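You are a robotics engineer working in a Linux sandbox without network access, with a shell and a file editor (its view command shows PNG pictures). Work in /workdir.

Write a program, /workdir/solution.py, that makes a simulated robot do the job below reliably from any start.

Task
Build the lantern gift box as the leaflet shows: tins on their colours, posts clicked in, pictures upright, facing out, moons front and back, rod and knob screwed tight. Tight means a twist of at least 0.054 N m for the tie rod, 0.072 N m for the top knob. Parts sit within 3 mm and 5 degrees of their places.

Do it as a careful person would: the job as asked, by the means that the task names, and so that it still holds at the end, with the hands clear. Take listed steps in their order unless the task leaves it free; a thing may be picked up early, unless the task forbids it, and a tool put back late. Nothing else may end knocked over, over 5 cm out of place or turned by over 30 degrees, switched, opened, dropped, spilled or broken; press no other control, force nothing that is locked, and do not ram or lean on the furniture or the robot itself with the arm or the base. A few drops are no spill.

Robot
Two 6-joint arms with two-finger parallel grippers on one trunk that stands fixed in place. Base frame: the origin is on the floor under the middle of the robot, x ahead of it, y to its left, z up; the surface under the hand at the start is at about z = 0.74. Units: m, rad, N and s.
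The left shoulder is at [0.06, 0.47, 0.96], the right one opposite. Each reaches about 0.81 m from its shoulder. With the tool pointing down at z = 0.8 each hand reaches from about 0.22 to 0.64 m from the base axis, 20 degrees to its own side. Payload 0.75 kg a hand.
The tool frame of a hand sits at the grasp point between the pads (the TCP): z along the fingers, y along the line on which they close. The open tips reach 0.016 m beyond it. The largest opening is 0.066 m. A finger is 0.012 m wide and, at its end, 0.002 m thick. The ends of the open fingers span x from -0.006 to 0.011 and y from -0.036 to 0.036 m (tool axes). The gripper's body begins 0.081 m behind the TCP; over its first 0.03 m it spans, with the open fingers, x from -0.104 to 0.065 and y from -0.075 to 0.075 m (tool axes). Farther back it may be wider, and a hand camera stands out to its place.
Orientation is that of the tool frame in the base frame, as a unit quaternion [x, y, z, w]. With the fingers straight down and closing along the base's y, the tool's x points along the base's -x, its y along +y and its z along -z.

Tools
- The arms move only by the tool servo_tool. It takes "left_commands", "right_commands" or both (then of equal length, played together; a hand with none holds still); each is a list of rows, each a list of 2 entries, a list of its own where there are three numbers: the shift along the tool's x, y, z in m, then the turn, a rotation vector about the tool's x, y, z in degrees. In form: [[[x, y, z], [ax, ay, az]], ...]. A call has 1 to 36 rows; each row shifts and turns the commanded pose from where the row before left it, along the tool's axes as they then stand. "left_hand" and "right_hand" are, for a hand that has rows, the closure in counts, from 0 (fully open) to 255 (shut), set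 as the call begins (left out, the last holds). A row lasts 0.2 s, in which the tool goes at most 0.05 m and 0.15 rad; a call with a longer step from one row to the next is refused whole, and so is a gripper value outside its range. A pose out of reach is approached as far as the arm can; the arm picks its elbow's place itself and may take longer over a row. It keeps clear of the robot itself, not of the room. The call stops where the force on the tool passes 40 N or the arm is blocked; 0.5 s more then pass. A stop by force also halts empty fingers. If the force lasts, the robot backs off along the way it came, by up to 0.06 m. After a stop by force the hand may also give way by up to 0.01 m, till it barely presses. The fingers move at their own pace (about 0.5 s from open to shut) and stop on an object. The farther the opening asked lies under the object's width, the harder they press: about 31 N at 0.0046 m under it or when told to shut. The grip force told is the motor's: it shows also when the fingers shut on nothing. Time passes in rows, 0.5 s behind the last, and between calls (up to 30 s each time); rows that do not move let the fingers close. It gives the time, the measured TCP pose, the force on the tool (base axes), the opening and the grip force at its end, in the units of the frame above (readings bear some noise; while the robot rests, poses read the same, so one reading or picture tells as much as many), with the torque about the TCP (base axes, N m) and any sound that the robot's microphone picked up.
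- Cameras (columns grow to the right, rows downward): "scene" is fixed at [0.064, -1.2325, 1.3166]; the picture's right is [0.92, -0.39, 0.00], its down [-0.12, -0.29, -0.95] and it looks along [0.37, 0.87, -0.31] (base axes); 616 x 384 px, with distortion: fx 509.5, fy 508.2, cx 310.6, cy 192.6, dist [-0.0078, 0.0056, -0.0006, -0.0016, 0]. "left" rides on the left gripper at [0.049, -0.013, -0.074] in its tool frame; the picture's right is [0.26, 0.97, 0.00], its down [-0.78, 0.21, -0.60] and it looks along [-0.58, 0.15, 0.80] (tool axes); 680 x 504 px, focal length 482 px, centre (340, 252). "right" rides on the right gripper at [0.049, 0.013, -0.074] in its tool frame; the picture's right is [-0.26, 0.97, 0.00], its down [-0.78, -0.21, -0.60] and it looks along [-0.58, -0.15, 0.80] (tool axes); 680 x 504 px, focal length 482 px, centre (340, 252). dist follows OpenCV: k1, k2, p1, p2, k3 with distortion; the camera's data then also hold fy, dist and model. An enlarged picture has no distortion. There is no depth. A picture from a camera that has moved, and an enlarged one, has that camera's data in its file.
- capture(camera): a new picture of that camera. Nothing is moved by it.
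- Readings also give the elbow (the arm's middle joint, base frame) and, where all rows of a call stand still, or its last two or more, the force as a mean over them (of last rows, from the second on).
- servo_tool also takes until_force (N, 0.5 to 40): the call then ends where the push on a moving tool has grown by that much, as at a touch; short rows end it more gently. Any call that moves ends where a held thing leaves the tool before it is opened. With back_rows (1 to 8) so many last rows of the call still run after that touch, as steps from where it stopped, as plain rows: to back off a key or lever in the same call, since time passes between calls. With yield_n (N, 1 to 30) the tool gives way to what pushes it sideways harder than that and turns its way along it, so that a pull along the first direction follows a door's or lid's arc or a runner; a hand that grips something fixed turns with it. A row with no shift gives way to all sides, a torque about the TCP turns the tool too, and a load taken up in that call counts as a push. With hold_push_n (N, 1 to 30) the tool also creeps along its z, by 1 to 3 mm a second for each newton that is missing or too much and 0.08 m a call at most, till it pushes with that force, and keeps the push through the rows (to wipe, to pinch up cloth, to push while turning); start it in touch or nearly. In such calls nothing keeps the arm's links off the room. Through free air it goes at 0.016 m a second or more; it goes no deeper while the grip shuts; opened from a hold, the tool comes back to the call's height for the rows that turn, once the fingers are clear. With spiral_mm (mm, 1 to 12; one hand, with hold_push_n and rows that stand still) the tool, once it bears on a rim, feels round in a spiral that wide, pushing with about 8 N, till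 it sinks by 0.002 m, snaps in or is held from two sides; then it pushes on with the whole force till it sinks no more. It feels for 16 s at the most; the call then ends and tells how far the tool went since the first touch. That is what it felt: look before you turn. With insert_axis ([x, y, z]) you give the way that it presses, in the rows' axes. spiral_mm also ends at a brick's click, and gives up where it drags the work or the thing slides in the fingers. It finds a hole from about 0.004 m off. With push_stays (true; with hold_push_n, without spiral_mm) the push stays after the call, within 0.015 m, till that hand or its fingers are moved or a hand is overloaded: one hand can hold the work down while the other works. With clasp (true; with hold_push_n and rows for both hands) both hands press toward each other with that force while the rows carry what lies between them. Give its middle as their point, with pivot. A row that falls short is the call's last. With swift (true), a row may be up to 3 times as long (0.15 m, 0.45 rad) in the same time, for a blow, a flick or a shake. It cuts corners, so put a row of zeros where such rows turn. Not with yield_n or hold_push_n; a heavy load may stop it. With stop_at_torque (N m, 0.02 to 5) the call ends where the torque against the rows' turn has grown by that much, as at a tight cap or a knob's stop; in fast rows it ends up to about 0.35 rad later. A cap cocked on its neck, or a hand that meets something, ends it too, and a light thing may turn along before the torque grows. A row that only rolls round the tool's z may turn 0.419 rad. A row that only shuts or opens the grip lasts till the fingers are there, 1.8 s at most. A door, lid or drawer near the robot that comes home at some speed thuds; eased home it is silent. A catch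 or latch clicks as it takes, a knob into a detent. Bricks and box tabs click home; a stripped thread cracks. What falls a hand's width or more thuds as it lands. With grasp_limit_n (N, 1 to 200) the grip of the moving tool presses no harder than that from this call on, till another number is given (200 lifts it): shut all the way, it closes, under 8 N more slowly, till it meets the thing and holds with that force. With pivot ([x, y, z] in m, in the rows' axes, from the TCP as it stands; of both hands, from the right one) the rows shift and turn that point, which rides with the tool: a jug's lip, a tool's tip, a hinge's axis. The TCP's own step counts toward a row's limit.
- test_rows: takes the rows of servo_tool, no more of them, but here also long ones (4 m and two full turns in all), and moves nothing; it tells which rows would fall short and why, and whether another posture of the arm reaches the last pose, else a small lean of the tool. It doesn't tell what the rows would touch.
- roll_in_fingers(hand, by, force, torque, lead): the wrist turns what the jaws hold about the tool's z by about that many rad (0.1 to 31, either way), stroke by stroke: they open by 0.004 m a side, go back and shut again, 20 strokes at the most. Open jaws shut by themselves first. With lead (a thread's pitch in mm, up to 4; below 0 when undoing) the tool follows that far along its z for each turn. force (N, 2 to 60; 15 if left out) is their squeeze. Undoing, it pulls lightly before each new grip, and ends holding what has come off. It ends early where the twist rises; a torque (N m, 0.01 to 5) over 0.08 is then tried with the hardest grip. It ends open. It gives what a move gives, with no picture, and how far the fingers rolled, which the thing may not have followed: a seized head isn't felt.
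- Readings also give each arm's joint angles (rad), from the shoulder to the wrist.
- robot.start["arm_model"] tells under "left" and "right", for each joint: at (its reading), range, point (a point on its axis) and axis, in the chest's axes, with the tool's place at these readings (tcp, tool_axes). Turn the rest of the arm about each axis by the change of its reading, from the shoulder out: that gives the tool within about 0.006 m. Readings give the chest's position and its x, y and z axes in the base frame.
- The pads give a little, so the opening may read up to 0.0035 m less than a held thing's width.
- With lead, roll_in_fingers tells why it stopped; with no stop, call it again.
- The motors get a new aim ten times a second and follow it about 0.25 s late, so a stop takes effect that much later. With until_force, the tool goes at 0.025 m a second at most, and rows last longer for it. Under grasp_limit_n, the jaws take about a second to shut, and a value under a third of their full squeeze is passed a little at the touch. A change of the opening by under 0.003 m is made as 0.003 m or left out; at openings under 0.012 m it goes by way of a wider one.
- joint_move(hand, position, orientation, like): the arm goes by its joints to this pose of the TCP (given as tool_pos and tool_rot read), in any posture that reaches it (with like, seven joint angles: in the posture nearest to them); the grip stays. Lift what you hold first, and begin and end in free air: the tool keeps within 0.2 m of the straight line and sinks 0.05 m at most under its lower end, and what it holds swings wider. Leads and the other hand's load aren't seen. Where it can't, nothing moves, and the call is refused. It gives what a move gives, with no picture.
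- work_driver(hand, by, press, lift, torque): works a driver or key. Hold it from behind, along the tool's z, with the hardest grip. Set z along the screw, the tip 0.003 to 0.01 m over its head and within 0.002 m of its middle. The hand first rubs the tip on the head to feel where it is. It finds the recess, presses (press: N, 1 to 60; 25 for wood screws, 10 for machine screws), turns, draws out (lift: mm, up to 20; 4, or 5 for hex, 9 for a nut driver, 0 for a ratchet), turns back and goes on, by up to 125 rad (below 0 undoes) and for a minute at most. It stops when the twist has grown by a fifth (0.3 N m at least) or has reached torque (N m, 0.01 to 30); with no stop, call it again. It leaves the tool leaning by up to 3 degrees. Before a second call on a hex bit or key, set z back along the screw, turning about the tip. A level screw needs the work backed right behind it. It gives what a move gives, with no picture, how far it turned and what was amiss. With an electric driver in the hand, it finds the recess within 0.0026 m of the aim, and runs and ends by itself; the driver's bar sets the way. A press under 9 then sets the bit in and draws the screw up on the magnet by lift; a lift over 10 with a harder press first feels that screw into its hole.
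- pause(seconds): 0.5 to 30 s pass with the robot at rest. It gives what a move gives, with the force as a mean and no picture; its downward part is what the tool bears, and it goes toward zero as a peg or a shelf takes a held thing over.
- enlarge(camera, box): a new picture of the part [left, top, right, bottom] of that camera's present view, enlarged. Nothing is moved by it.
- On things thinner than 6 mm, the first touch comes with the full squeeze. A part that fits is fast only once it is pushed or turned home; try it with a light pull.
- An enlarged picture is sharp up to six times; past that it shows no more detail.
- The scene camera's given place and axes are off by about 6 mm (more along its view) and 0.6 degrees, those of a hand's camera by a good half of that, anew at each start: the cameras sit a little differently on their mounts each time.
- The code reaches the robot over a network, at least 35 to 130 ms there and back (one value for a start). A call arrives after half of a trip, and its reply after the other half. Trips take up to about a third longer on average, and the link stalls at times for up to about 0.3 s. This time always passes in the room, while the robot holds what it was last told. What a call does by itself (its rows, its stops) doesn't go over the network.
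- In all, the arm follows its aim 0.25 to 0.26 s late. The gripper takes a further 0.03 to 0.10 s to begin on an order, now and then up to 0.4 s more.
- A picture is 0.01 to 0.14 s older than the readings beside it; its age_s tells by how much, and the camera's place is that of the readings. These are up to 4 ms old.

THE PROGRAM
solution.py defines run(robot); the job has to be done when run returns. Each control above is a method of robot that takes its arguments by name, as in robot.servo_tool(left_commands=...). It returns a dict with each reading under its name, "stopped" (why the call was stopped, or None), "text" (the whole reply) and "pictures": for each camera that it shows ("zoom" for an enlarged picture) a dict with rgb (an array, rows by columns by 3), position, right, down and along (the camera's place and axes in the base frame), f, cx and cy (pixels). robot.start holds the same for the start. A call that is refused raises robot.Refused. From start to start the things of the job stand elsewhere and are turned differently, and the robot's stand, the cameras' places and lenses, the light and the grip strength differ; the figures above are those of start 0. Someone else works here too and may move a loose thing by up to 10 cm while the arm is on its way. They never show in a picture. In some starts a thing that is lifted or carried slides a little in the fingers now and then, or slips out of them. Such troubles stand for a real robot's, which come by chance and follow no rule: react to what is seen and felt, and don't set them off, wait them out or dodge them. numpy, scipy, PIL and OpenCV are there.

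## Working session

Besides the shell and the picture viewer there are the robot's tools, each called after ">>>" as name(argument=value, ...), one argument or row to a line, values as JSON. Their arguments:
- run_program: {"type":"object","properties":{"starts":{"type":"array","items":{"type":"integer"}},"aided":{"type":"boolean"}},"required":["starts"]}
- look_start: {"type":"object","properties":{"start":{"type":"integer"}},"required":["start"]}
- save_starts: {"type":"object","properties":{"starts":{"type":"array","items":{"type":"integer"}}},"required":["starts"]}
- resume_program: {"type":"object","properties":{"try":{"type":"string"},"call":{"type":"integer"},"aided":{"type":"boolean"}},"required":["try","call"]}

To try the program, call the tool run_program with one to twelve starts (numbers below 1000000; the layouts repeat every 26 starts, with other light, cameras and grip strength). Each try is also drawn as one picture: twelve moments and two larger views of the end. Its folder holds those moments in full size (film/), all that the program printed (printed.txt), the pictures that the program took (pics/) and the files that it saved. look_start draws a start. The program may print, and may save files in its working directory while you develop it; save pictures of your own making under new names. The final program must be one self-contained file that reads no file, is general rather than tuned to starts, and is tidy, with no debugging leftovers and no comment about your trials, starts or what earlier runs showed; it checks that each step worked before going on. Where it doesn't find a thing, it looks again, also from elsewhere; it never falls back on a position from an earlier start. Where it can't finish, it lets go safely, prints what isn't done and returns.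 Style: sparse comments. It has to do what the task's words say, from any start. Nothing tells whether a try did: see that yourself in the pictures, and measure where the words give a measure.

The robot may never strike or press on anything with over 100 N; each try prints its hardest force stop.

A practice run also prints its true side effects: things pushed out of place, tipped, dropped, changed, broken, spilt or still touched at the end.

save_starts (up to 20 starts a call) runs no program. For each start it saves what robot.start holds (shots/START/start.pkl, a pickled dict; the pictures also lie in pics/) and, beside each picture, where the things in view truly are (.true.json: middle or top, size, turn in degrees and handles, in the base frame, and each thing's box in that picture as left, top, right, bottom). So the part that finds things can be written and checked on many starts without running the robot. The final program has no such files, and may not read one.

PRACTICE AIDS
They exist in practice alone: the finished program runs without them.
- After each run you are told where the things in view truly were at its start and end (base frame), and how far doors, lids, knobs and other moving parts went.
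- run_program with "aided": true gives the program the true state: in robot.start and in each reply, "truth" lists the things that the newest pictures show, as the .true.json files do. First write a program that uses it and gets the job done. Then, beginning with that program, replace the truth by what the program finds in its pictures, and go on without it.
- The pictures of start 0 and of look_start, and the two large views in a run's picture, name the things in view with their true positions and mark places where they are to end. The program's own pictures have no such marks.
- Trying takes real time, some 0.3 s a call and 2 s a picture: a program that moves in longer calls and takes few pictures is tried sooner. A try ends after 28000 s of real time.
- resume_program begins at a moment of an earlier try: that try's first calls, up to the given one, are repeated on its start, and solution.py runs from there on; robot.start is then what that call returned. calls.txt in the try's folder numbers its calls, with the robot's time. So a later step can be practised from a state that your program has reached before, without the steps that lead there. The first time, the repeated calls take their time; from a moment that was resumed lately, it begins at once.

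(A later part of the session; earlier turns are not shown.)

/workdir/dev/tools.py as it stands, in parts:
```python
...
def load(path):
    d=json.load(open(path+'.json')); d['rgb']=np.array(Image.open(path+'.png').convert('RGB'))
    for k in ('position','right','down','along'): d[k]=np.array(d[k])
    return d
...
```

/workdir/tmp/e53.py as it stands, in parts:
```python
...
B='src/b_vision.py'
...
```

```bash
cd /workdir && ls runs/076_start187/pics | head -70 | tr '\n' ' '; echo; cat runs/076_start187/pics/$(ls runs/076_start187/pics | grep json | sed -n 12p); sed -n 1,175p src/f_find.py
```

```text
000_left.json 000_left.png 000_right.json 000_right.png 000_scene.json 000_scene.png 004_left.json 004_left.png 006_left.json 006_left.png 009_left.json 009_left.png 011_left.json 011_left.png 014_left.json 014_left.png 015_left.json 015_left.png 016_left.json 016_left.png 020_right.json 020_right.png 022_right.json 022_right.png 025_right.json 025_right.png 027_right.json 027_right.png 030_right.json 030_right.png 031_right.json 031_right.png 035_left.json 035_left.png 037_left.json 037_left.png 041_right.json 041_right.png 044_right.json 044_right.png 048_right.json 048_right.png 063_right.json 063_right.png 065_right.json 065_right.png 069_left.json 069_left.png 072_left.json 072_left.png 077_right.json 077_right.png 095_right.json 095_right.png 098_right.json 098_right.png 102_left.json 102_left.png 1041_left.json 1041_left.png 104_left.json 104_left.png 108_left.json 108_left.png 116_right.json 116_right.png 117_left.json 117_left.png 127_right.json 127_right.png 
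{"position": [0.5277, -0.2136, 0.9813], "right": [-0.9942, 0.0851, 0.0668], "down": [0.107, 0.6803, 0.7251], "along": [0.0163, 0.728, -0.6854], "f": 482.1, "cx": 340.0, "cy": 252.0, "age_s": 0.077}# ---------------------------------------------------------------- finding the kit

RACK_REGION = ((0.42, 0.66), (0.05, 0.38))
BASE_REGION = ((0.38, 0.70), (-0.22, 0.10))
TRAY_REGION = ((0.26, 0.72), (-0.60, -0.08))
TRAY_VIEWS = ((20, (0.54, -0.28)), (-10, (0.5, -0.36)), (50, (0.46, -0.22)), (-30, (0.42, -0.46)), (10, (0.56, -0.46)), (60, (0.34, -0.3)))
NOOKS = ((0.3, 0.22), (0.3, 0.42), (0.48, 0.25), (0.62, 0.44), (0.46, 0.0), (0.63, 0.0), (0.28, -0.2), (0.5, -0.25))
COLOURS = ("orange", "green", "purple", "white")


def middle_of(region, height=0.03):
    return np.r_[np.mean(region, 1), TABLE + height]


def around(point, reach):
    return [(x - reach, x + reach) for x in point[:2]]


class Kit(Cell):
    """Knows the parts, and finds them on the table."""

    def __init__(self, robot):
        super().__init__(robot)

        def stock(name, shape, width, slots):
            return [Part(name, shape, width, slot, self.rack) for slot in slots]
        self.base, self.rack = Body("base", base_shape()), Body("rack", rack_shape())
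        self.tins, self.posts = stock("tin", tin_shape(), 40, TIN_SLOTS), stock("post", post_shape(), 18, POST_SLOTS)
        self.panels, (self.rod,) = stock("panel", panel_shape(), 2, PANEL_SLOTS), stock("rod", rod_shape(), 12, [ROD_SLOT])
        self.roofs = [Part(name, roof_shape(*size), 2 * size[3]) for name, size in (("large roof", LARGE_ROOF), ("small roof", SMALL_ROOF))]
        self.knob = Part("knob", knob_shape(), 29)
        self.wells = self.front = self.moons = self.rack_home = None

    def discover(self, arm, body, yaws, region, hidden=()):
        """Finds the base or the rack anew, which needs no calibrated arm."""
        self.calibration.forget(body)
        self.rest(arm.mate)
        before, middle, targets = body.T, middle_of(region, 0.05), self.family(body, ["panel"])
        stances = [level(0, 0, body.place[2], yaw * DEG) for yaw in yaws]
        scene = [other for other in self.scene if other not in hidden]

        def guesses(view):
            yield from self.candidates([view], body, scene, stances, region, 0.006)
            for reach in (40, 120):
                body.T = before
                Loose(body, 1, 1).hunt([view], targets, scene, (reach, reach, 0), (0, 0, 18), 12)
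                yield body.T
        for azimuth in arm.heading(middle) - arm.sign * np.array([0, 25, -25, 45]):
            view = self.look(arm, middle, azimuth + np.array([0, 15, -15, 35, -35]), (0.42, 0.37, 0.3), (0, 10, 20), [*hidden, *self.family(body)])
            if not self.calibration.knows(arm):
                self.measure_mount(arm, [view])
            for body.T in guesses(view):
                if self.sight(arm, view, body, targets, 46, 0.55, hidden):
                    self.calibration.solve()
                    return view
            body.T = before
        raise Missing(body, "is nowhere to be seen")

    def relocate(self, body):
        """Finds the base or the rack near where it was, turned much the same way."""
        arm = self.left if body is self.rack or self.right.load is not None else self.right
        self.discover(arm, body, yaw_of(body.T) / DEG + np.arange(-30, 31, 5), around(body.place, 0.14))

    def calibrate(self, arm, body, targets, focus, looks, least):
        """Sights a landmark from several sides; returns the views in which it was found."""
        views, failed = [], False
        for azimuths, distance, tilts in looks:
            try:
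                view = self.look(arm, apply(body.T, focus), azimuths, (distance, distance + 0.05, distance + 0.12), tilts)
            except NoView:
                continue
            if self.sight(arm, view, body, targets, 60):
                self.calibration.solve()
                views.append(view)
            elif failed:
                raise Missing(body)
            else:
                failed = True
        if len(views) < least:
            raise Missing(body, "isn't clearly seen")
        return views

    def survey_rack(self):
        arm, rack, views = self.left, self.rack, []
        targets = [rack, self.rod] + self.tins + self.posts + self.panels[:2]
        if not self.calibration.knows(arm):
            unknown = Body("unknown", Shape().box((380, 0, 740), (750, 520, 970)))
            rack.T, self.things = level(*middle_of(RACK_REGION, 0)), [unknown] + targets + self.panels[2:]
            views.append(self.discover(arm, rack, range(-21, 22, 3), RACK_REGION, [unknown]))
        self.things = targets + self.panels[2:]
        looks = [((-85, -70), 0.33, (10,)), ((-40,), 0.3, (30, 20)), ((15, 0), 0.36, (25, 10)), ((-25,), 0.33, (0,))]
        views += self.calibrate(arm, rack, targets, (-0.02, 0, 0.08), looks, 3)
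        self.measure_mount(arm, views)
        self.calibration.solve()
        patch = np.array(square(8, TIN_HEIGHT) + [p for z in (35, 50, 74) for p in square(14.4, z) + ring(20.4, z, 2)[1::2]]) * MM
        self.tins = [self.tins[i] for i in self.sort_colours(arm, rack, [apply(tin.pose, patch) for tin in self.tins])]
        face = np.array([(-1.6, y, z) for y in (-45, -35, 35, 45) for z in (70, 90, 105, 115)]) * MM
        for (blue,) in self.tally(arm, rack, ["blue"], [apply(panel.pose, face) for panel in self.panels]):
            if np.diff(np.sort(blue))[1] > 0.25:
                self.moons = [self.panels[i] for i in np.argsort(blue)[2:]]
                for panel in self.panels:
                    panel.shape = panel_shape("moon" if panel in self.moons else "blossoms")
                return

    def survey_base(self):
        arm, base, views = self.right, self.base, []
        if not self.calibration.knows(arm):
            base.T, self.things = level(*middle_of(BASE_REGION, FEET)), self.family(self.rack) + [base]
            views.append(self.discover(arm, base, range(0, 90, 5), BASE_REGION))
        self.rest(self.left)
        looks = [((100, 85), 0.3, (10, 20)), ((-5, 10), 0.3, (20, 10)), ((50,), 0.24, (35, 25)), ((45,), 0.28, (0, 10))]
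        views += self.calibrate(arm, base, [base], EZ * DECK * MM, looks, 3)
        self.measure_mount(arm, views)
        self.calibration.solve()
        self.orient_base()
        self.rest(arm)
        self.calibrate(self.left, base, [base], EZ * DECK * MM, [((-70, -55, -45), 0.32, (15, 25, 35)), ((-95, -85, -60), 0.34, (25, 35, 15, 45))], 1)
        self.rest(self.left)

    def orient_base(self):
        """Finds each colour's well. The front, with the label, is the side of the orange and the green one."""
        wells = np.array(square(WELL, DECK - WELL_DEPTH)) * MM
        floors = [apply(self.base.pose, well + np.array(square(3, WELL_DEPTH + 0.5)) * MM) for well in wells]
        self.wells = wells[self.sort_colours(self.right, self.base, floors)]
        self.front = unit((self.wells[0] + self.wells[1]) * [1, 1, 0])
        if norm(self.front) < 0.5:
            raise Missing(self.base, "isn't coloured as in the leaflet")

    def tally(self, arm, body, colours, patches):
        """The share of each colour in each patch of points on a body, from ever more views."""
        shares, counts, points = np.zeros((len(colours), len(patches))), np.zeros(len(patches)), np.vstack(patches)
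        for n, turn in enumerate((0, 15, -15, 40, -40)):
            azimuths = arm.heading(points.mean(0)) + turn + np.array([0, 10, -10])
            view = self.look(arm, points, azimuths, (0.3, 0.35, 0.26)) if n else arm.capture()
            for i, P in enumerate(patches):
                P = P[view.clear(P, self.scene, margin=0.0)]
                if len(P):
                    counts[i] += len(P)
                    shares[:, i] += [view.shows(colour, P).sum() for colour in colours]
            if counts.min() >= 3:
                note("   tally", colours, (shares / counts).round(2).tolist(), counts)  #dbg
                yield shares / counts
        raise Missing(body, "doesn't show its colours")

    def sort_colours(self, arm, body, patches):
        """Which of four patches has each of the tins' colours."""
        for shares in self.tally(arm, body, COLOURS[:3], patches):
            scores = sorted((shares[range(3), order[:3]].sum(), order) for order in itertools.permutations(range(4)))
            if scores[-1][0] - scores[-2][0] > 0.25:
                return list(scores[-1][1])

    def follow_rack(self, view):
        """The rack is light and shifts a little whenever something is drawn from it."""
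        rack, before, targets = self.rack, self.rack.T, self.family(self.rack, ["panel"])
        self.calibration.forget(rack)
        loose = Loose(rack, (2, 2, 0.3), (0.05, 0.05, 1))
        starts = [before] + loose.guesses([view], targets, self.scene, (9, 9, 0), (0, 0, 3))
        hits, share = best_fit([view], targets, [loose], self.scene, starts).support()
        note("   rack", hits, round(share, 2), untwist(inv(before) @ rack.T) / spread(1, 1))  #dbg
        rack.T = level(*rack.place[:2], before[2, 3], yaw_of(rack.T)) if hits > 60 and share > 0.45 else before

    def confirm(self, arm, part):
        """Makes sure that a thing is within a few millimetres of where it is thought to be, and measures it anew if it is loose."""
        view, before, stocked = arm.capture(), part.T, part.parent is self.rack
        if stocked:
            self.follow_rack(view)
        middle = frame(part.shape.ball[0], part.pose[:3, :3].T)
        targets = self.family(part, ("tin", "panel")) or [part]
        if stocked and part.name == "panel":
            Loose(part, 1, 1).hunt([view], [part], self.scene, (0, 5, 0), (0, 6, 0), 8)
        else:
            Loose(part, 1, 1, middle).hunt([view], targets, self.scene, (6, 6, 0), 0, 4)
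        fit = Fit([view], targets, [Loose(part, (2, 2, 0.7), (0.5, 0.5, 1.5 if part.pose[2, 2] > 0.9 else 5), middle)], self.scene, (10, 6, 3, 2))
        hits, share = fit.support()
        note("   confirm", part.name, fit.support(), untwist(inv(before) @ part.T) / spread(1, 1))  #dbg
```

```bash
cd /workdir && cat > tmp/tincheck.py <<'E'
import sys,glob,json,cv2,numpy as np,os
run=sys.argv[1]; tiles=[]
def ortho(f,z,n=150,half=0.12):
    c=json.load(open(f[:-4]+'.json')); im=cv2.imread(f)
    g=np.linspace(half,-half,n); X,Y=np.meshgrid(0.28+g,g,indexing='ij')
    P=np.stack([X,Y,np.full_like(X,z)],-1)-c['position']
    d=P@c['along']; u=c['cx']+c['f']*(P@c['right'])/d; v=c['cy']+c['f']*(P@c['down'])/d
    inside=((u>0)&(u<680)&(v>0)&(v<504)&(d>0))
    return cv2.remap(im,u.astype('f4'),v.astype('f4'),cv2.INTER_LINEAR),inside[35:-35,35:-35].mean(),c
def frac(im):
    h=cv2.cvtColor(im[25:-25,25:-25],cv2.COLOR_BGR2HSV).astype(int); H,S,V=h[...,0]*2,h[...,1],h[...,2]
    m=lambda a,t:((abs((H-a+180)%360-180)<t)&(S>90)&(V>35)).mean()
    return m(0,12),m(27,10),m(130,22),m(275,25)
for d in sorted(glob.glob(f'runs/{run}_start*')):
    fs=sorted([f for f in glob.glob(d+'/pics/*.png') if 'scene' not in f],key=lambda f:int(os.path.basename(f).split('_')[0]))
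    A=[];B=[]
    for f in fs[:150]:
        im,ins,c=ortho(f,0.778)
        if ins<.99: continue
        r,o,g,p=frac(im)
        if r>.25 and max(o,p)<.02: A.append((r-c['along'][2]+20*min(o,p),im))
        im,ins,c=ortho(f,0.835); r,o,g,p=frac(im)
        if min(o,g,p)>.02: B.append((-c['along'][2],im))
    t=np.vstack([max(L,key=lambda a:a[0])[1] if L else np.zeros((150,150,3),'u1') for L in (A,B)])
    t=cv2.resize(cv2.convertScaleAbs(t,alpha=1.5),None,fx=1.5,fy=1.5); cv2.putText(t,d[-3:],(4,16),0,.6,(0,255,255),2); tiles.append(t)
while len(tiles)%6: tiles.append(tiles[0]*0)
cv2.imwrite('tmp/m.png',np.vstack([np.hstack(tiles[i:i+6]) for i in range(0,len(tiles),6)]))
E
python tmp/tincheck.py 076
```

```text
(no output)
```

View /workdir/tmp/m.png

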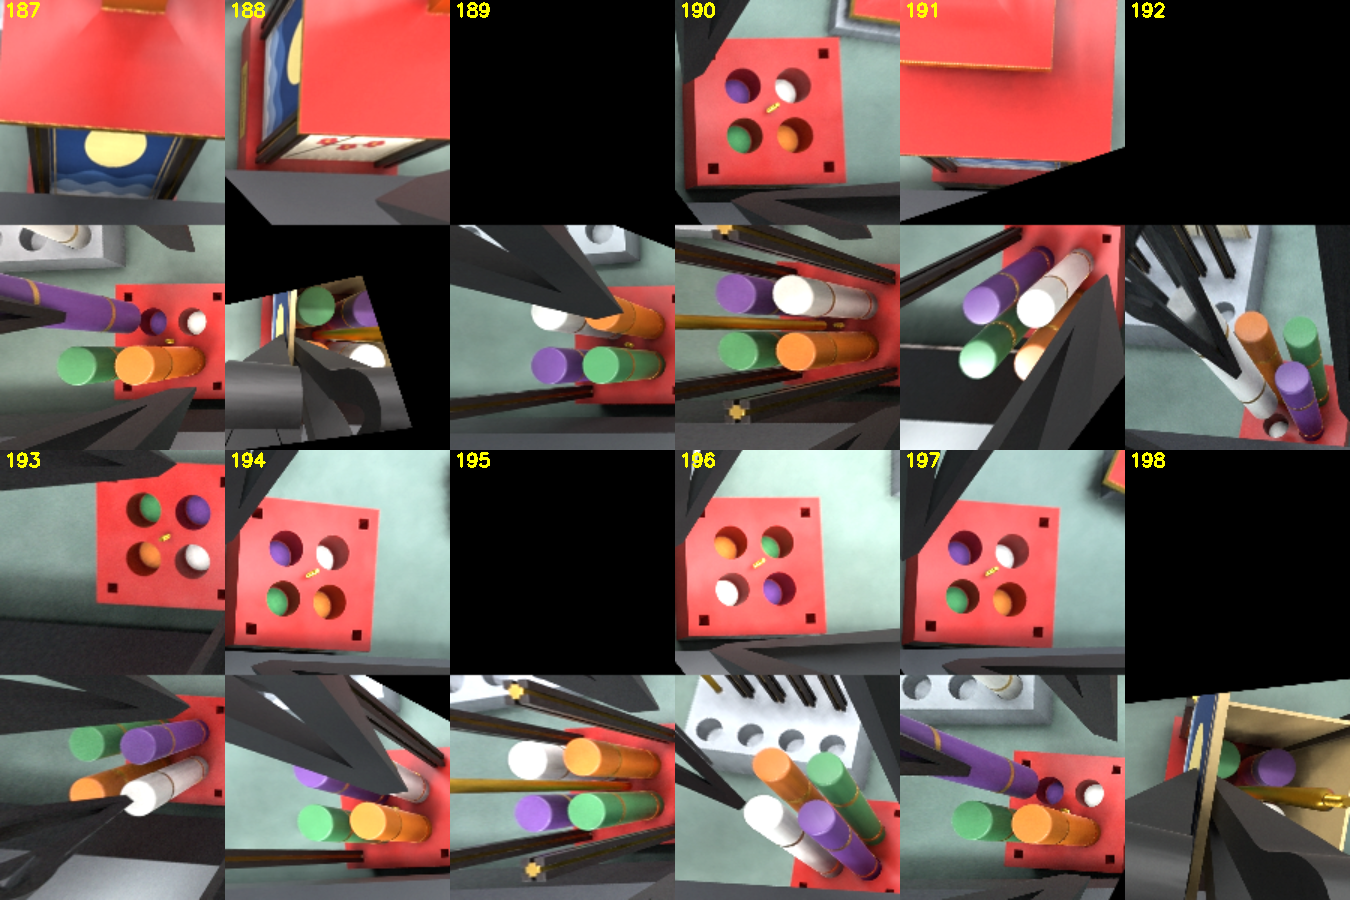

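```bash
cd /workdir && sed -n 175,406p src/f_find.py
```

```text
        note("   confirm", part.name, fit.support(), untwist(inv(before) @ part.T) / spread(1, 1))  #dbg
        snap(view, self.family(self.rack) if stocked else [part], self.scene, "take")  #dbg
        found = hits > 25 and share > (0.35 if part.parent else 0.5)
        if not found or part.parent or part in (self.base, self.rack):
            part.T = before
        if not found:
            raise Missing(part)

    def seated(self, arm, part):
        """Whether the part shows in its place on the base."""
        view, box = arm.capture(), [body for body in self.family(self.base, ("tin", "panel")) if body is not part]
        loose = [Loose(part, 1, 1), Loose(self.base, (2, 2, 0.5), (0.1, 0.1, 1))]
        fit = Fit([view], [part] + box, loose, self.scene, (8, 5, 3, 2))
        (hits, share), offset = fit.support([part]), loose[0].offset
        note("   seated", part.name, (hits, round(share, 2)), offset / spread(1, 1), loose[1].offset / spread(1, 1))  #dbg
        snap(view, [part] + box, self.scene, "seated")  #dbg
        fit.undo()
        return hits > 15 and share > 0.35 and norm(offset[:3]) < 0.003

    def hand_at(self, point):
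        """The hand for a roof or the knob: the one that holds it, or else the one on whose side it is."""
        return next((arm for arm in self.arms if arm.load), self.left if point[1] > 0.1 + 0.005 * self.stray else self.right)

    def glance(self, arm, part, turn=0):
        points = apply(part.pose, part.shape.skin[::max(1, len(part.shape.skin) // 40)])
        self.rest(arm.mate)
        azimuths = arm.heading(part.place) + turn + np.array([0, 20, -20, 40, -40, 60, -60])
        self.travel(arm, self.viewpoint(arm, points, azimuths, (0.26, 0.32), (15, 30, 5), [part]), still=4)

    def find_part(self, part):
        """Looks for a part in its place on the base, and then all over the table."""
        arm = self.left if part.slot is not None else self.right
        arm.grip(0.066)
        if part.goal is not None and norm((self.base.pose @ part.goal)[:2, 3] - part.place[:2]) < 0.04:
            part.parent, part.T = self.base, part.goal
            for turn in (-30, 30):
                self.glance(arm, part, turn)
                if self.seated(arm, part):
                    return
        part.fast, part.turned = False, 0.0
        if part.slot is not None:
            self.relocate(self.base)
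            self.relocate(self.rack)
            self.find_loose(part)
        elif part is self.knob:
            self.find_knob()
        else:
            self.find_roofs([part])

    def find_loose(self, part):
        """Looks for something from the rack around where it was last, and then farther and farther away."""
        part.attach(None)
        last = part.T
        nearest = part.middle[:2]
        for point in [nearest] + sorted(NOOKS, key=lambda nook: norm(nook - nearest)):
            for spread_out in (30, 50):
                arm, patch = self.left if point[1] > -0.08 else self.right, np.array(square(0.04, TABLE + 0.04, *point))
                self.rest(arm.mate)
                views = [self.look(arm, patch, arm.heading(patch.mean(0)) + side * (spread_out + np.array([0, -15, 15, -30])),
                                   (0.3, 0.35, 0.26), (0, -15, 10, 20), [part], True) for side in (-1, 1)]
                found, point = self.study(views, part, last)
                if found:
                    return
                if point is None:
                    break
        raise Trouble(f"the {part.name} is nowhere to be seen")

    def clearance(self, part):
        """How far a loose part is from resting on anything; below zero if it sinks in."""
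        skin, others = apply(part.T, part.shape.skin), [other for other in self.things + [self.room] if other is not part]
        if any(norm(other.middle - part.middle) < 0.012 for other in others):
            return -np.inf
        return min([skin[:, 2].min() - TABLE] + [other.shape.gap(other.shape.unsunk(apply(inv(other.pose), skin)), 0.01) for other in others])

    def chances(self, views, part, last, blobs):
        """Poses from which to fit a loose part: as it was, in holes, on blobs of its colour, and standing or lying near those."""
        scene, core = [self.room] + self.things, frame(part.shape.core)

        def near(T, shift, turn, pivot=None):
            part.T = T
            return Loose(part, 1, 1, pivot).guesses(views, [part], scene, shift, turn, 6)
        yield [last] + near(last, (15, 15, 15), 0, core)
        for body in (self.rack, self.base):
            for T in [body.pose @ frame(floor) for name, floor, *_ in body.shape.holes if name == part.name]:
                if views[1].inside(views[1].project(apply(T, part.shape.core)), 40):
                    yield [T] + near(T, 0, (15, 15, 0)) + near(shifted(T, EZ * 0.007), (8, 8, 0), (25, 25, 0))
        for _, T in blobs:
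            yield [start for P in self.postures(part, T, last, False) for start in [P] + near(P, 12, 0, core)]
        stances = [rot(EZ * yaw * DEG) @ rot(EY * np.pi / 2) for yaw in range(0, 180, 30)] + [np.eye(3)]
        for T, z, R in itertools.product([T for score, T in blobs if score > 0.2] + [last], (0, 0.029), stances):
            height = TABLE + z - ((part.shape.skin - part.shape.core) @ R[2]).min()
            yield near(frame((*(T @ core)[:2, 3], height), R) @ inv(core), (21, 21, 0), (0, 0, 15), core @ frame(R=R.T))

    def study(self, views, part, last):
        """Fits a loose part where it may stand, lean or lie. Tells whether it is found, else where a closer look may pay."""
        scene, core = [self.room] + self.things, frame(part.shape.core)
        colour = COLOURS[self.tins.index(part)] if part in self.tins else {"post": "dark", "rod": "gold", "panel": "painted"}[part.name]
        blobs, loose = self.sift(views, part, colour, scene), [Loose(part, 5, 8, core), Loose(views[1].camera, 1, 0.2)]
        best = nothing = (-np.inf, 0, 0, last)

        def fitted(starts):
            fit = best_fit(views, [part], loose, scene, starts, (14, 10, 7, 5, 3, 2))
            note("   study", part.name, fit.fits, fit.support(), part.middle / MM, part.T[:3, 2], round(self.clearance(part) / MM, 1))  #dbg
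            return (fit.worth(0.35), *fit.support(), part.T) if abs(self.clearance(part)) < 0.006 else nothing
        for starts in self.chances(views, part, last, blobs):
            best = max(best, fitted(starts), key=lambda fit: fit[0])
            if best[0] > 4 and best[2] > 0.7:
                break
        worth, hits, share, part.T = max(best, fitted(self.postures(part, best[3], last)), key=lambda fit: fit[0] - 0.5 * (fit is best))
        self.stats = worth, hits, share  #dbg
        note("   blobs", [(round(float(s), 2), (T @ core)[:3, 3] / MM) for s, T in blobs], hits, share)  #dbg
        for view in views: snap(view, [part], scene, "loose")  #dbg
        if hits < 70 or share < 0.5 or worth < 2.5:
            part.T = last
            return False, (blobs[0][1] @ core)[:2, 3] if blobs and blobs[0][0] > 0.2 else None
        for name, floor, *_ in self.rack.shape.holes:
            if name == part.name and norm(apply(self.rack.T, floor) - part.place) < 0.007 and part.T[2, 2] > 0.997:
                part.parent, part.slot = self.rack, frame(floor)
                part.T = part.slot
                break
        return True, None

    @staticmethod
    def postures(part, T, last, flips=True):
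        """The poses that give a part the same outline; first the one that has its foot nearest to where that was."""
        core, flat = frame(part.shape.core), part.name == "panel"
        rolls = {"panel": (0, 180), "post": (0, 30, 60)}.get(part.name, (0,))
        poses = [(T if flat or flips else belly_down(T)) @ core @ frame(R=rot(EX * flip * DEG) @ rot(EZ * roll * DEG)) @ inv(core)
                 for flip in range(0, 360 if flips else 1, 90 if flat else 180) for roll in rolls]
        foot = np.array([EY, -EY]) * (0.06 if flat else 0.0)
        return sorted(poses, key=lambda P: norm((apply(P, foot) - apply(last, foot))[:, :2]) - 0.01 * P[2, 2])

    def search_views(self, part):
        """Ever more views, to begin with two, with the region and the floor that they show: of the tray and, for a fallen part, all around."""
        def toward(arm, point, floor=TABLE):
            point = np.r_[point, floor]
            return arm, around(point, 0.16), floor, [(arm.heading(point) + turn, point[:2]) for turn in (-25, 25)]
        tours = [(self.right, TRAY_REGION, TABLE, TRAY_VIEWS)]
        if part.origin is not None:
            tours = [toward(self.right, part.place[:2])] * (norm((part.place - self.base.place)[:2]) > 0.1) + tours
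            tours = [toward(self.right, self.base.place[:2], BOX_TOP)] * (part in self.roofs) + tours
            tours += [toward(self.right, (0.5, -0.04)), toward(self.right, (0.06, 0.0), STAND), toward(self.left, (0.33, 0.24))]
        for arm, region, floor, stops in tours:
            self.rest(arm.mate)
            views = []
            for azimuth, point in stops:
                try:
                    views.append(self.look(arm, (*point, floor), azimuth + np.array([0, 15, -15]), (0.42, 0.36), (10, 0, 25, 40, -15), keep=True))
                except NoView:
                    continue
                if len(views) > 1:
                    yield views, region, floor

    def find_roofs(self, roofs):
        self.things = [body for body in self.things if body not in roofs]
        for views, region, floor in self.search_views(roofs[0]):
            for roof in [roof for roof in roofs if roof not in self.things]:
                scene, roof.parent, last = [roof, self.room] + self.things, None, roof.T
                for starts in self.roof_poses(views, roof, scene, region, floor):
                    if roof.origin is None:
                        fit = Fit(views, [roof], [Loose(roof, (4, 4, 6), (1, 1, 3))], scene, (12, 8, 5, 3, 2))
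                    else:
                        loose = [Loose(roof, 8, 10, frame(roof.shape.core)), Loose(views[-1].camera, 1.5, 0.3)]
                        fit = best_fit(views, [roof], loose, scene, starts, (16, 12, 8, 5, 3, 2))
                    note("   roof", roof.name, fit.support(), roof.middle, yaw_of(roof.T) / DEG, roof.T[:3, 2], sorted(getattr(fit,"fits",[]))[::-1][:6])  #dbg
                    for view in views: snap(view, [roof], scene, "roof")  #dbg
                    if fit.support()[0] > 100 and fit.support()[1] > 0.55:
                        self.things.append(roof)
                        break
                else:
                    roof.T = last
            if all(roof in self.things for roof in roofs):
                return
        raise Trouble("a roof is nowhere to be seen")

    def roof_poses(self, views, roof, scene, region, floor):
        """Sets of poses from which to fit a roof: level on the tray or, if it has fallen, either way up or perched on the box."""
        core = frame(roof.shape.core)

        def near(point, R):
            roof.T = frame(point, R) @ inv(core)
            return Loose(roof, 1, 1, core @ frame(R=R.T)).guesses(views, [roof], scene, (24, 24, 0), (0, 0, 12), 5)[0]

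        def tilted(*angles):
            return Rotation.from_euler("ZYZ", list(itertools.product(*angles)), True).as_matrix()
        if floor == BOX_TOP:
            yield [near(np.r_[self.base.place[:2] + 0.075 * unit(R[:2, 2]), floor], R) for R in tilted(range(0, 360, 30), (14, 48), (0, 30, 60))]
            return
        stances = [level(0, 0, floor + TRAY_TOP * MM, yaw * DEG) for yaw in range(0, 90, 5)]
        for roof.T in self.candidates(views, roof, scene, stances, region, 0.006, 3, floor):
            Loose(roof, 1, 1).hunt(views, [roof], scene, (15, 15, 0), (0, 0, 9))
            starts, (x, y, _) = [roof.T], roof.place
            if roof.origin is not None:
                starts += [shifted(roof.T, -EZ * sink * MM) for sink in (TRAY_TOP / 2, TRAY_TOP)]
                starts += [near((x, y, floor + 0.003 - ((roof.shape.skin - roof.shape.core) @ R[2]).min()), R)
                           for R in [*tilted(range(0, 360, 20), (147, 163), [0]), *tilted(range(0, 90, 18), [180], [0])]]
            yield starts

    def find_knob(self):
        knob = self.knob
        self.things = [body for body in self.things if body is not knob]
        knob.parent = None
        for views, region, floor in self.search_views(knob):
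            for T in self.candidates(views, knob, [self.room] + self.things, self.knob_stances(60, floor), region, 0.005, 2, floor):
                if self.study_knob(apply(T, KNOB_MIDDLE)):
                    return
        raise Trouble("the knob is nowhere to be seen")

    @staticmethod
    def knob_stances(step, floor, tilts=(90,)):
        lying = [rot(EZ * yaw * DEG) @ rot(EY * tilt * DEG) for tilt in tilts for yaw in range(0, 360, step)]
        return [frame(EZ * (floor + 0.02) - R @ KNOB_MIDDLE, R) for R in [np.eye(3)] + lying]

    def study_knob(self, point):
        """Finds out from close by whether the knob stands or lies there, and how."""
        arm, knob, floor = self.hand_at(point), self.knob, STAND if point[2] > STAND else TABLE
        self.rest(arm.mate)
        views = [self.look(arm, point, arm.heading(point) + side * np.array([35, 20, 50, 5, 70, -15]), (0.2, 0.24, 0.3, 0.36), (10, 20, 0), keep=True)
                 for side in (-1, 1)]
        fits, scene = [], [knob, self.room] + self.things
        for T in self.candidates(views, knob, scene, self.knob_stances(60, floor), around(point, 0.015), 0.002, 1, floor):
            for stance in self.knob_stances(30, floor, (90, 130, 55)):
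                knob.T = shifted(stance, apply(T, KNOB_MIDDLE) * [1, 1, 0])
                fit = Fit(views, [knob], [Loose(knob, 6, (15, 15, 0.01), frame(KNOB_MIDDLE))], scene, (16, 12, 8, 5, 3, 2))
                fits.append((*fit.support(), knob.T))
        hits, share, knob.T = max(fits, key=lambda fit: fit[0] * fit[1], default=(0, 0, knob.T))
        note("   knob", hits, share, apply(knob.T, KNOB_MIDDLE), knob.T[:3, 2], sorted(f[0] for f in fits)[::-1])  #dbg
        for view in views: snap(view, [knob], scene, "knob")  #dbg
        if hits > 40 and share > 0.5:
            self.things = [body for body in self.things if body is not knob] + [knob]
            return True
        return False
```

```bash
cd /workdir && cat dev/e25.py dev/drop.py; for s in 168 172 174; do echo == $s; grep -n "RETRY\|DROP\|drop\|loose\|knob" runs/075_start$s/log.txt | tail -14 | cut -c1-220; ls runs/075_start$s/*.pkl; done
```

```text
@guarded
def run(robot):
    job=Lantern(robot); steps=job.steps()
    while job.done<21:
        K=job.done; note('STEP',K,steps[K][0]); c=CALLS[0]; CAP[0]=c+(400 if K in(12,19) else 300)
        if 4<=K<=7 and RNG.random()<.2: DROP.update(kind=RNG.choice(['lift','way'],p=(.3,.7)))
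        if 8<=K<=12 and RNG.random()<.05: DROP.update(kind=RNG.choice(['lift','way'],p=(.3,.7)))
        if 13<=K<=16 and RNG.random()<.08: DROP.update(kind=RNG.choice(['lift','way','late'],p=(.15,.55,.3)))
        if 17<=K<=19 and RNG.random()<(.6,.7,.6)[K-17]: DROP.update(kind=RNG.choice(['lift','way'],p=(.15,.85)),share=RNG.uniform(.25,.95))
        armed=dict(DROP)
        try: trouble=job.persist(steps[K][1])
        except Enough: trouble='capped'
        DROP.clear(); CAP[0]=1e9
        if armed or trouble: note('OUTCOME',steps[K][0],armed.get('kind'),trouble or 'ok',CALLS[0]-c)
        if trouble:
            print(steps[K][0],trouble); save(job,f'fail{K}'); break
        job.done+=1; save(job,f'step{job.done}')
    for arm in job.arms: job.let_go(arm)
DROP={}; RNG=np.random.default_rng()
_follow=Arm.follow
def follow(s,path,*a,**k):
    if s.load is not None and DROP:
        fr=[f.function for f in __import__('inspect').stack(0)[1:5]]
        kind,share=DROP['kind'],DROP.get('share')
        if kind=='late' and fr[0]=='travel': DROP['kind']='way'
        elif (kind=='lift' and fr[0]=='lift') or (kind in('way','end') and fr[0]=='travel'):
            DROP.clear(); n=len(path) if kind=='end' else max(1,int(len(path)*(share or RNG.uniform(.4 if kind=='lift' else .1,1))))
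            _follow(s,path[:n],still=1)
            part,s.load=s.load,None; part.attach(None); note('DROP',part.name,kind,part.place)
            s.grip(part.width+.012); s.grip(0.0); s.aimed=None; s.rebase()
            raise Missing(part,'was dropped on purpose')
    return _follow(s,path,*a,**k)
Arm.follow=follow
def dropping(job,which,chance,last,cap=260,kinds=(.35,.6,.05)):
    steps=job.steps()
    while job.done<last:
        K=job.done; note('STEP',K,steps[K][0]); c=CALLS[0]; CAP[0]=c+cap+100*(K in(12,19))
        if K in which and RNG.random()<chance: DROP.update(kind=RNG.choice(['lift','way','end'],p=kinds))
        if 13<=K<=16 and DROP.get('kind')=='way' and RNG.random()<.35: DROP['kind']='late'
        armed=dict(DROP)
        try: trouble=job.persist(steps[K][1])
        except Enough: trouble='capped'
        DROP.clear(); CAP[0]=1e9
        if armed or trouble: note('OUTCOME',steps[K][0],armed.get('kind'),trouble or 'ok',CALLS[0]-c)
        if trouble:
            print(steps[K][0],trouble)
            save(job,f'fail{K}')
            break
        job.done+=1; save(job,f'step{job.done}')
    for arm in job.arms: job.let_go(arm)
class Enough(BaseException): pass
CAP=[1e9]; _call=Arm.call
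def call(s,*a,**k):
    if CALLS[0]>CAP[0]: CAP[0]=1e9; raise Enough()
    return _call(s,*a,**k)
Arm.call=call
_find_part=Kit.find_part
def find_part(s,part):
    _find_part(s,part); save(s,f'found{CALLS[0]}')
Kit.find_part=find_part
== 168
219:[229] RETRY the tin was dropped on purpose ['place_tin:2299', 'lead_in:2267', 'travel:1294', 'follow:2983']
314:[326] DROP post way [0.38 0.06 0.81]
315:[328] RETRY the post was dropped on purpose ['place_post:2317', 'lead_in:2267', 'travel:1294', 'follow:2983']
506:[487] DROP post way [ 0.22 -0.08  0.94]
508:[489] RETRY the post was dropped on purpose ['place_post:2317', 'lead_in:2267', 'travel:1294', 'follow:2983']
556:[508] RETRY no way to take the post ['place_post:2316', 'hold:2126', 'stand:2145', 'turn_up:2179', 'take:2113', 'choose:1457']
557:[510] RETRY no way to take the post ['place_post:2316', 'hold:2126', 'stand:2145', 'turn_up:2179', 'take:2113', 'choose:1457']
558:[512] RETRY no way to take the post ['place_post:2316', 'hold:2126', 'stand:2145', 'turn_up:2179', 'take:2113', 'choose:1457']
559:[514] RETRY no way to take the post ['place_post:2316', 'hold:2126', 'stand:2145', 'turn_up:2179', 'take:2113', 'choose:1457']
560:[516] RETRY no way to take the post ['place_post:2316', 'hold:2126', 'stand:2145', 'turn_up:2179', 'take:2113', 'choose:1457']
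561:[518] RETRY no way to take the post ['place_post:2316', 'hold:2126', 'stand:2145', 'turn_up:2179', 'take:2113', 'choose:1457']
562:[520] RETRY no way to take the post ['place_post:2316', 'hold:2126', 'stand:2145', 'turn_up:2179', 'take:2113', 'choose:1457']
563:[522] RETRY no way to take the post ['place_post:2316', 'hold:2126', 'stand:2145', 'turn_up:2179', 'take:2113', 'choose:1457']
564:[524] RETRY no way to take the post ['place_post:2316', 'hold:2126', 'stand:2145', 'turn_up:2179', 'take:2113', 'choose:1457']
runs/075_start168/fail11.pkl
runs/075_start168/found152.pkl
runs/075_start168/found244.pkl
runs/075_start168/found348.pkl
runs/075_start168/found508.pkl
runs/075_start168/step1.pkl
runs/075_start168/step10.pkl
runs/075_start168/step11.pkl
runs/075_start168/step2.pkl
runs/075_start168/step3.pkl
runs/075_start168/step4.pkl
runs/075_start168/step5.pkl
runs/075_start168/step6.pkl
runs/075_start168/step7.pkl
runs/075_start168/step8.pkl
runs/075_start168/step9.pkl
runs/075_start168/trace.pkl
== 172
585:[776]    candidate knob 0.07 [ 0.33 -0.58  0.76] 120
590:[780]    candidate knob 0.96 [ 0.65 -0.03  0.76] 180
595:[784]    candidate knob 0.98 [ 0.64 -0.01  0.76] -120
596:[784]    knob 140 0.7692307692307693 [ 0.64 -0.02  0.75] [-0.94 -0.33  0.01] [140, 140, 83, 70, 70, 69, 65, 60, 59, 58, 57, 54, 53, 53, 52, 52, 52, 51, 51, 50, 50, 48, 48, 47, 47, 47, 47, 46, 45, 42, 41, 40, 39, 39, 
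598:[784] RETRY no way to take the knob ['place_knob:2740', 'stand_knob:2724', 'take:2113', 'choose:1457']
599:[786] RETRY no way to take the knob ['place_knob:2740', 'stand_knob:2724', 'take:2113', 'choose:1457']
600:[788] RETRY no way to take the knob ['place_knob:2740', 'stand_knob:2724', 'take:2113', 'choose:1457']
601:[790] RETRY no way to take the knob ['place_knob:2740', 'stand_knob:2724', 'take:2113', 'choose:1457']
602:[792] RETRY no way to take the knob ['place_knob:2740', 'stand_knob:2724', 'take:2113', 'choose:1457']
603:[794] RETRY no way to take the knob ['place_knob:2740', 'stand_knob:2724', 'take:2113', 'choose:1457']
604:[796] RETRY no way to take the knob ['place_knob:2740', 'stand_knob:2724', 'take:2113', 'choose:1457']
605:[798] RETRY no way to take the knob ['place_knob:2740', 'stand_knob:2724', 'take:2113', 'choose:1457']
606:[800] RETRY no way to take the knob ['place_knob:2740', 'stand_knob:2724', 'take:2113', 'choose:1457']
607:[800] OUTCOME the top knob way no way to take the knob 71
runs/075_start172/fail19.pkl
runs/075_start172/found784.pkl
runs/075_start172/step1.pkl
runs/075_start172/step10.pkl
runs/075_start172/step11.pkl
runs/075_start172/step12.pkl
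runs/075_start172/step13.pkl
runs/075_start172/step14.pkl
runs/075_start172/step15.pkl
runs/075_start172/step16.pkl
runs/075_start172/step17.pkl
runs/075_start172/step18.pkl
runs/075_start172/step19.pkl
runs/075_start172/step2.pkl
runs/075_start172/step3.pkl
runs/075_start172/step4.pkl
runs/075_start172/step5.pkl
runs/075_start172/step6.pkl
runs/075_start172/step7.pkl
runs/075_start172/step8.pkl
runs/075_start172/step9.pkl
runs/075_start172/trace.pkl
== 174
112:[94] RETRY the tin was dropped on purpose ['place_tin:2299', 'lead_in:2267', 'travel:1294', 'follow:2983']
525:[136] RETRY the left arm met something ['place_tin:2298', 'hold:2126', 'stand:2143', 'turn_up:2179', 'take:2114', 'grasp:2099', 'settle:1043']
530:[146] RETRY the left arm met something ['place_tin:2298', 'hold:2126', 'stand:2143', 'turn_up:2179', 'take:2114', 'grasp:2099', 'settle:1043']
585:[227] DROP tin way [ 0.31 -0.03  0.86]
587:[229] RETRY the tin was dropped on purpose ['place_tin:2299', 'lead_in:2267', 'travel:1294', 'follow:2983']
1619:[313] RETRY the tin is nowhere to be seen ['recover:2784', 'find_part:3011', 'find_part:1707', 'find_loose:1729']
2653:[394] RETRY the tin is nowhere to be seen ['recover:2784', 'find_part:3011', 'find_part:1707', 'find_loose:1729']
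3267:[446] RETRY no way to take the tin ['place_tin:2298', 'hold:2126', 'stand:2145', 'turn_up:2179', 'take:2113', 'choose:1457']
3268:[448] RETRY no way to take the tin ['place_tin:2298', 'hold:2126', 'stand:2145', 'turn_up:2179', 'take:2113', 'choose:1457']
3269:[450] RETRY no way to take the tin ['place_tin:2298', 'hold:2126', 'stand:2145', 'turn_up:2179', 'take:2113', 'choose:1457']
3270:[452] RETRY no way to take the tin ['place_tin:2298', 'hold:2126', 'stand:2145', 'turn_up:2179', 'take:2113', 'choose:1457']
3271:[454] RETRY no way to take the tin ['place_tin:2298', 'hold:2126', 'stand:2145', 'turn_up:2179', 'take:2113', 'choose:1457']
3272:[456] RETRY no way to take the tin ['place_tin:2298', 'hold:2126', 'stand:2145', 'turn_up:2179', 'take:2113', 'choose:1457']
3273:[458] RETRY no way to take the tin ['place_tin:2298', 'hold:2126', 'stand:2145', 'turn_up:2179', 'take:2113', 'choose:1457']
runs/075_start174/fail6.pkl
runs/075_start174/found129.pkl
runs/075_start174/found446.pkl
runs/075_start174/step1.pkl
runs/075_start174/step2.pkl
runs/075_start174/step3.pkl
runs/075_start174/step4.pkl
runs/075_start174/step5.pkl
runs/075_start174/step6.pkl
runs/075_start174/trace.pkl
```

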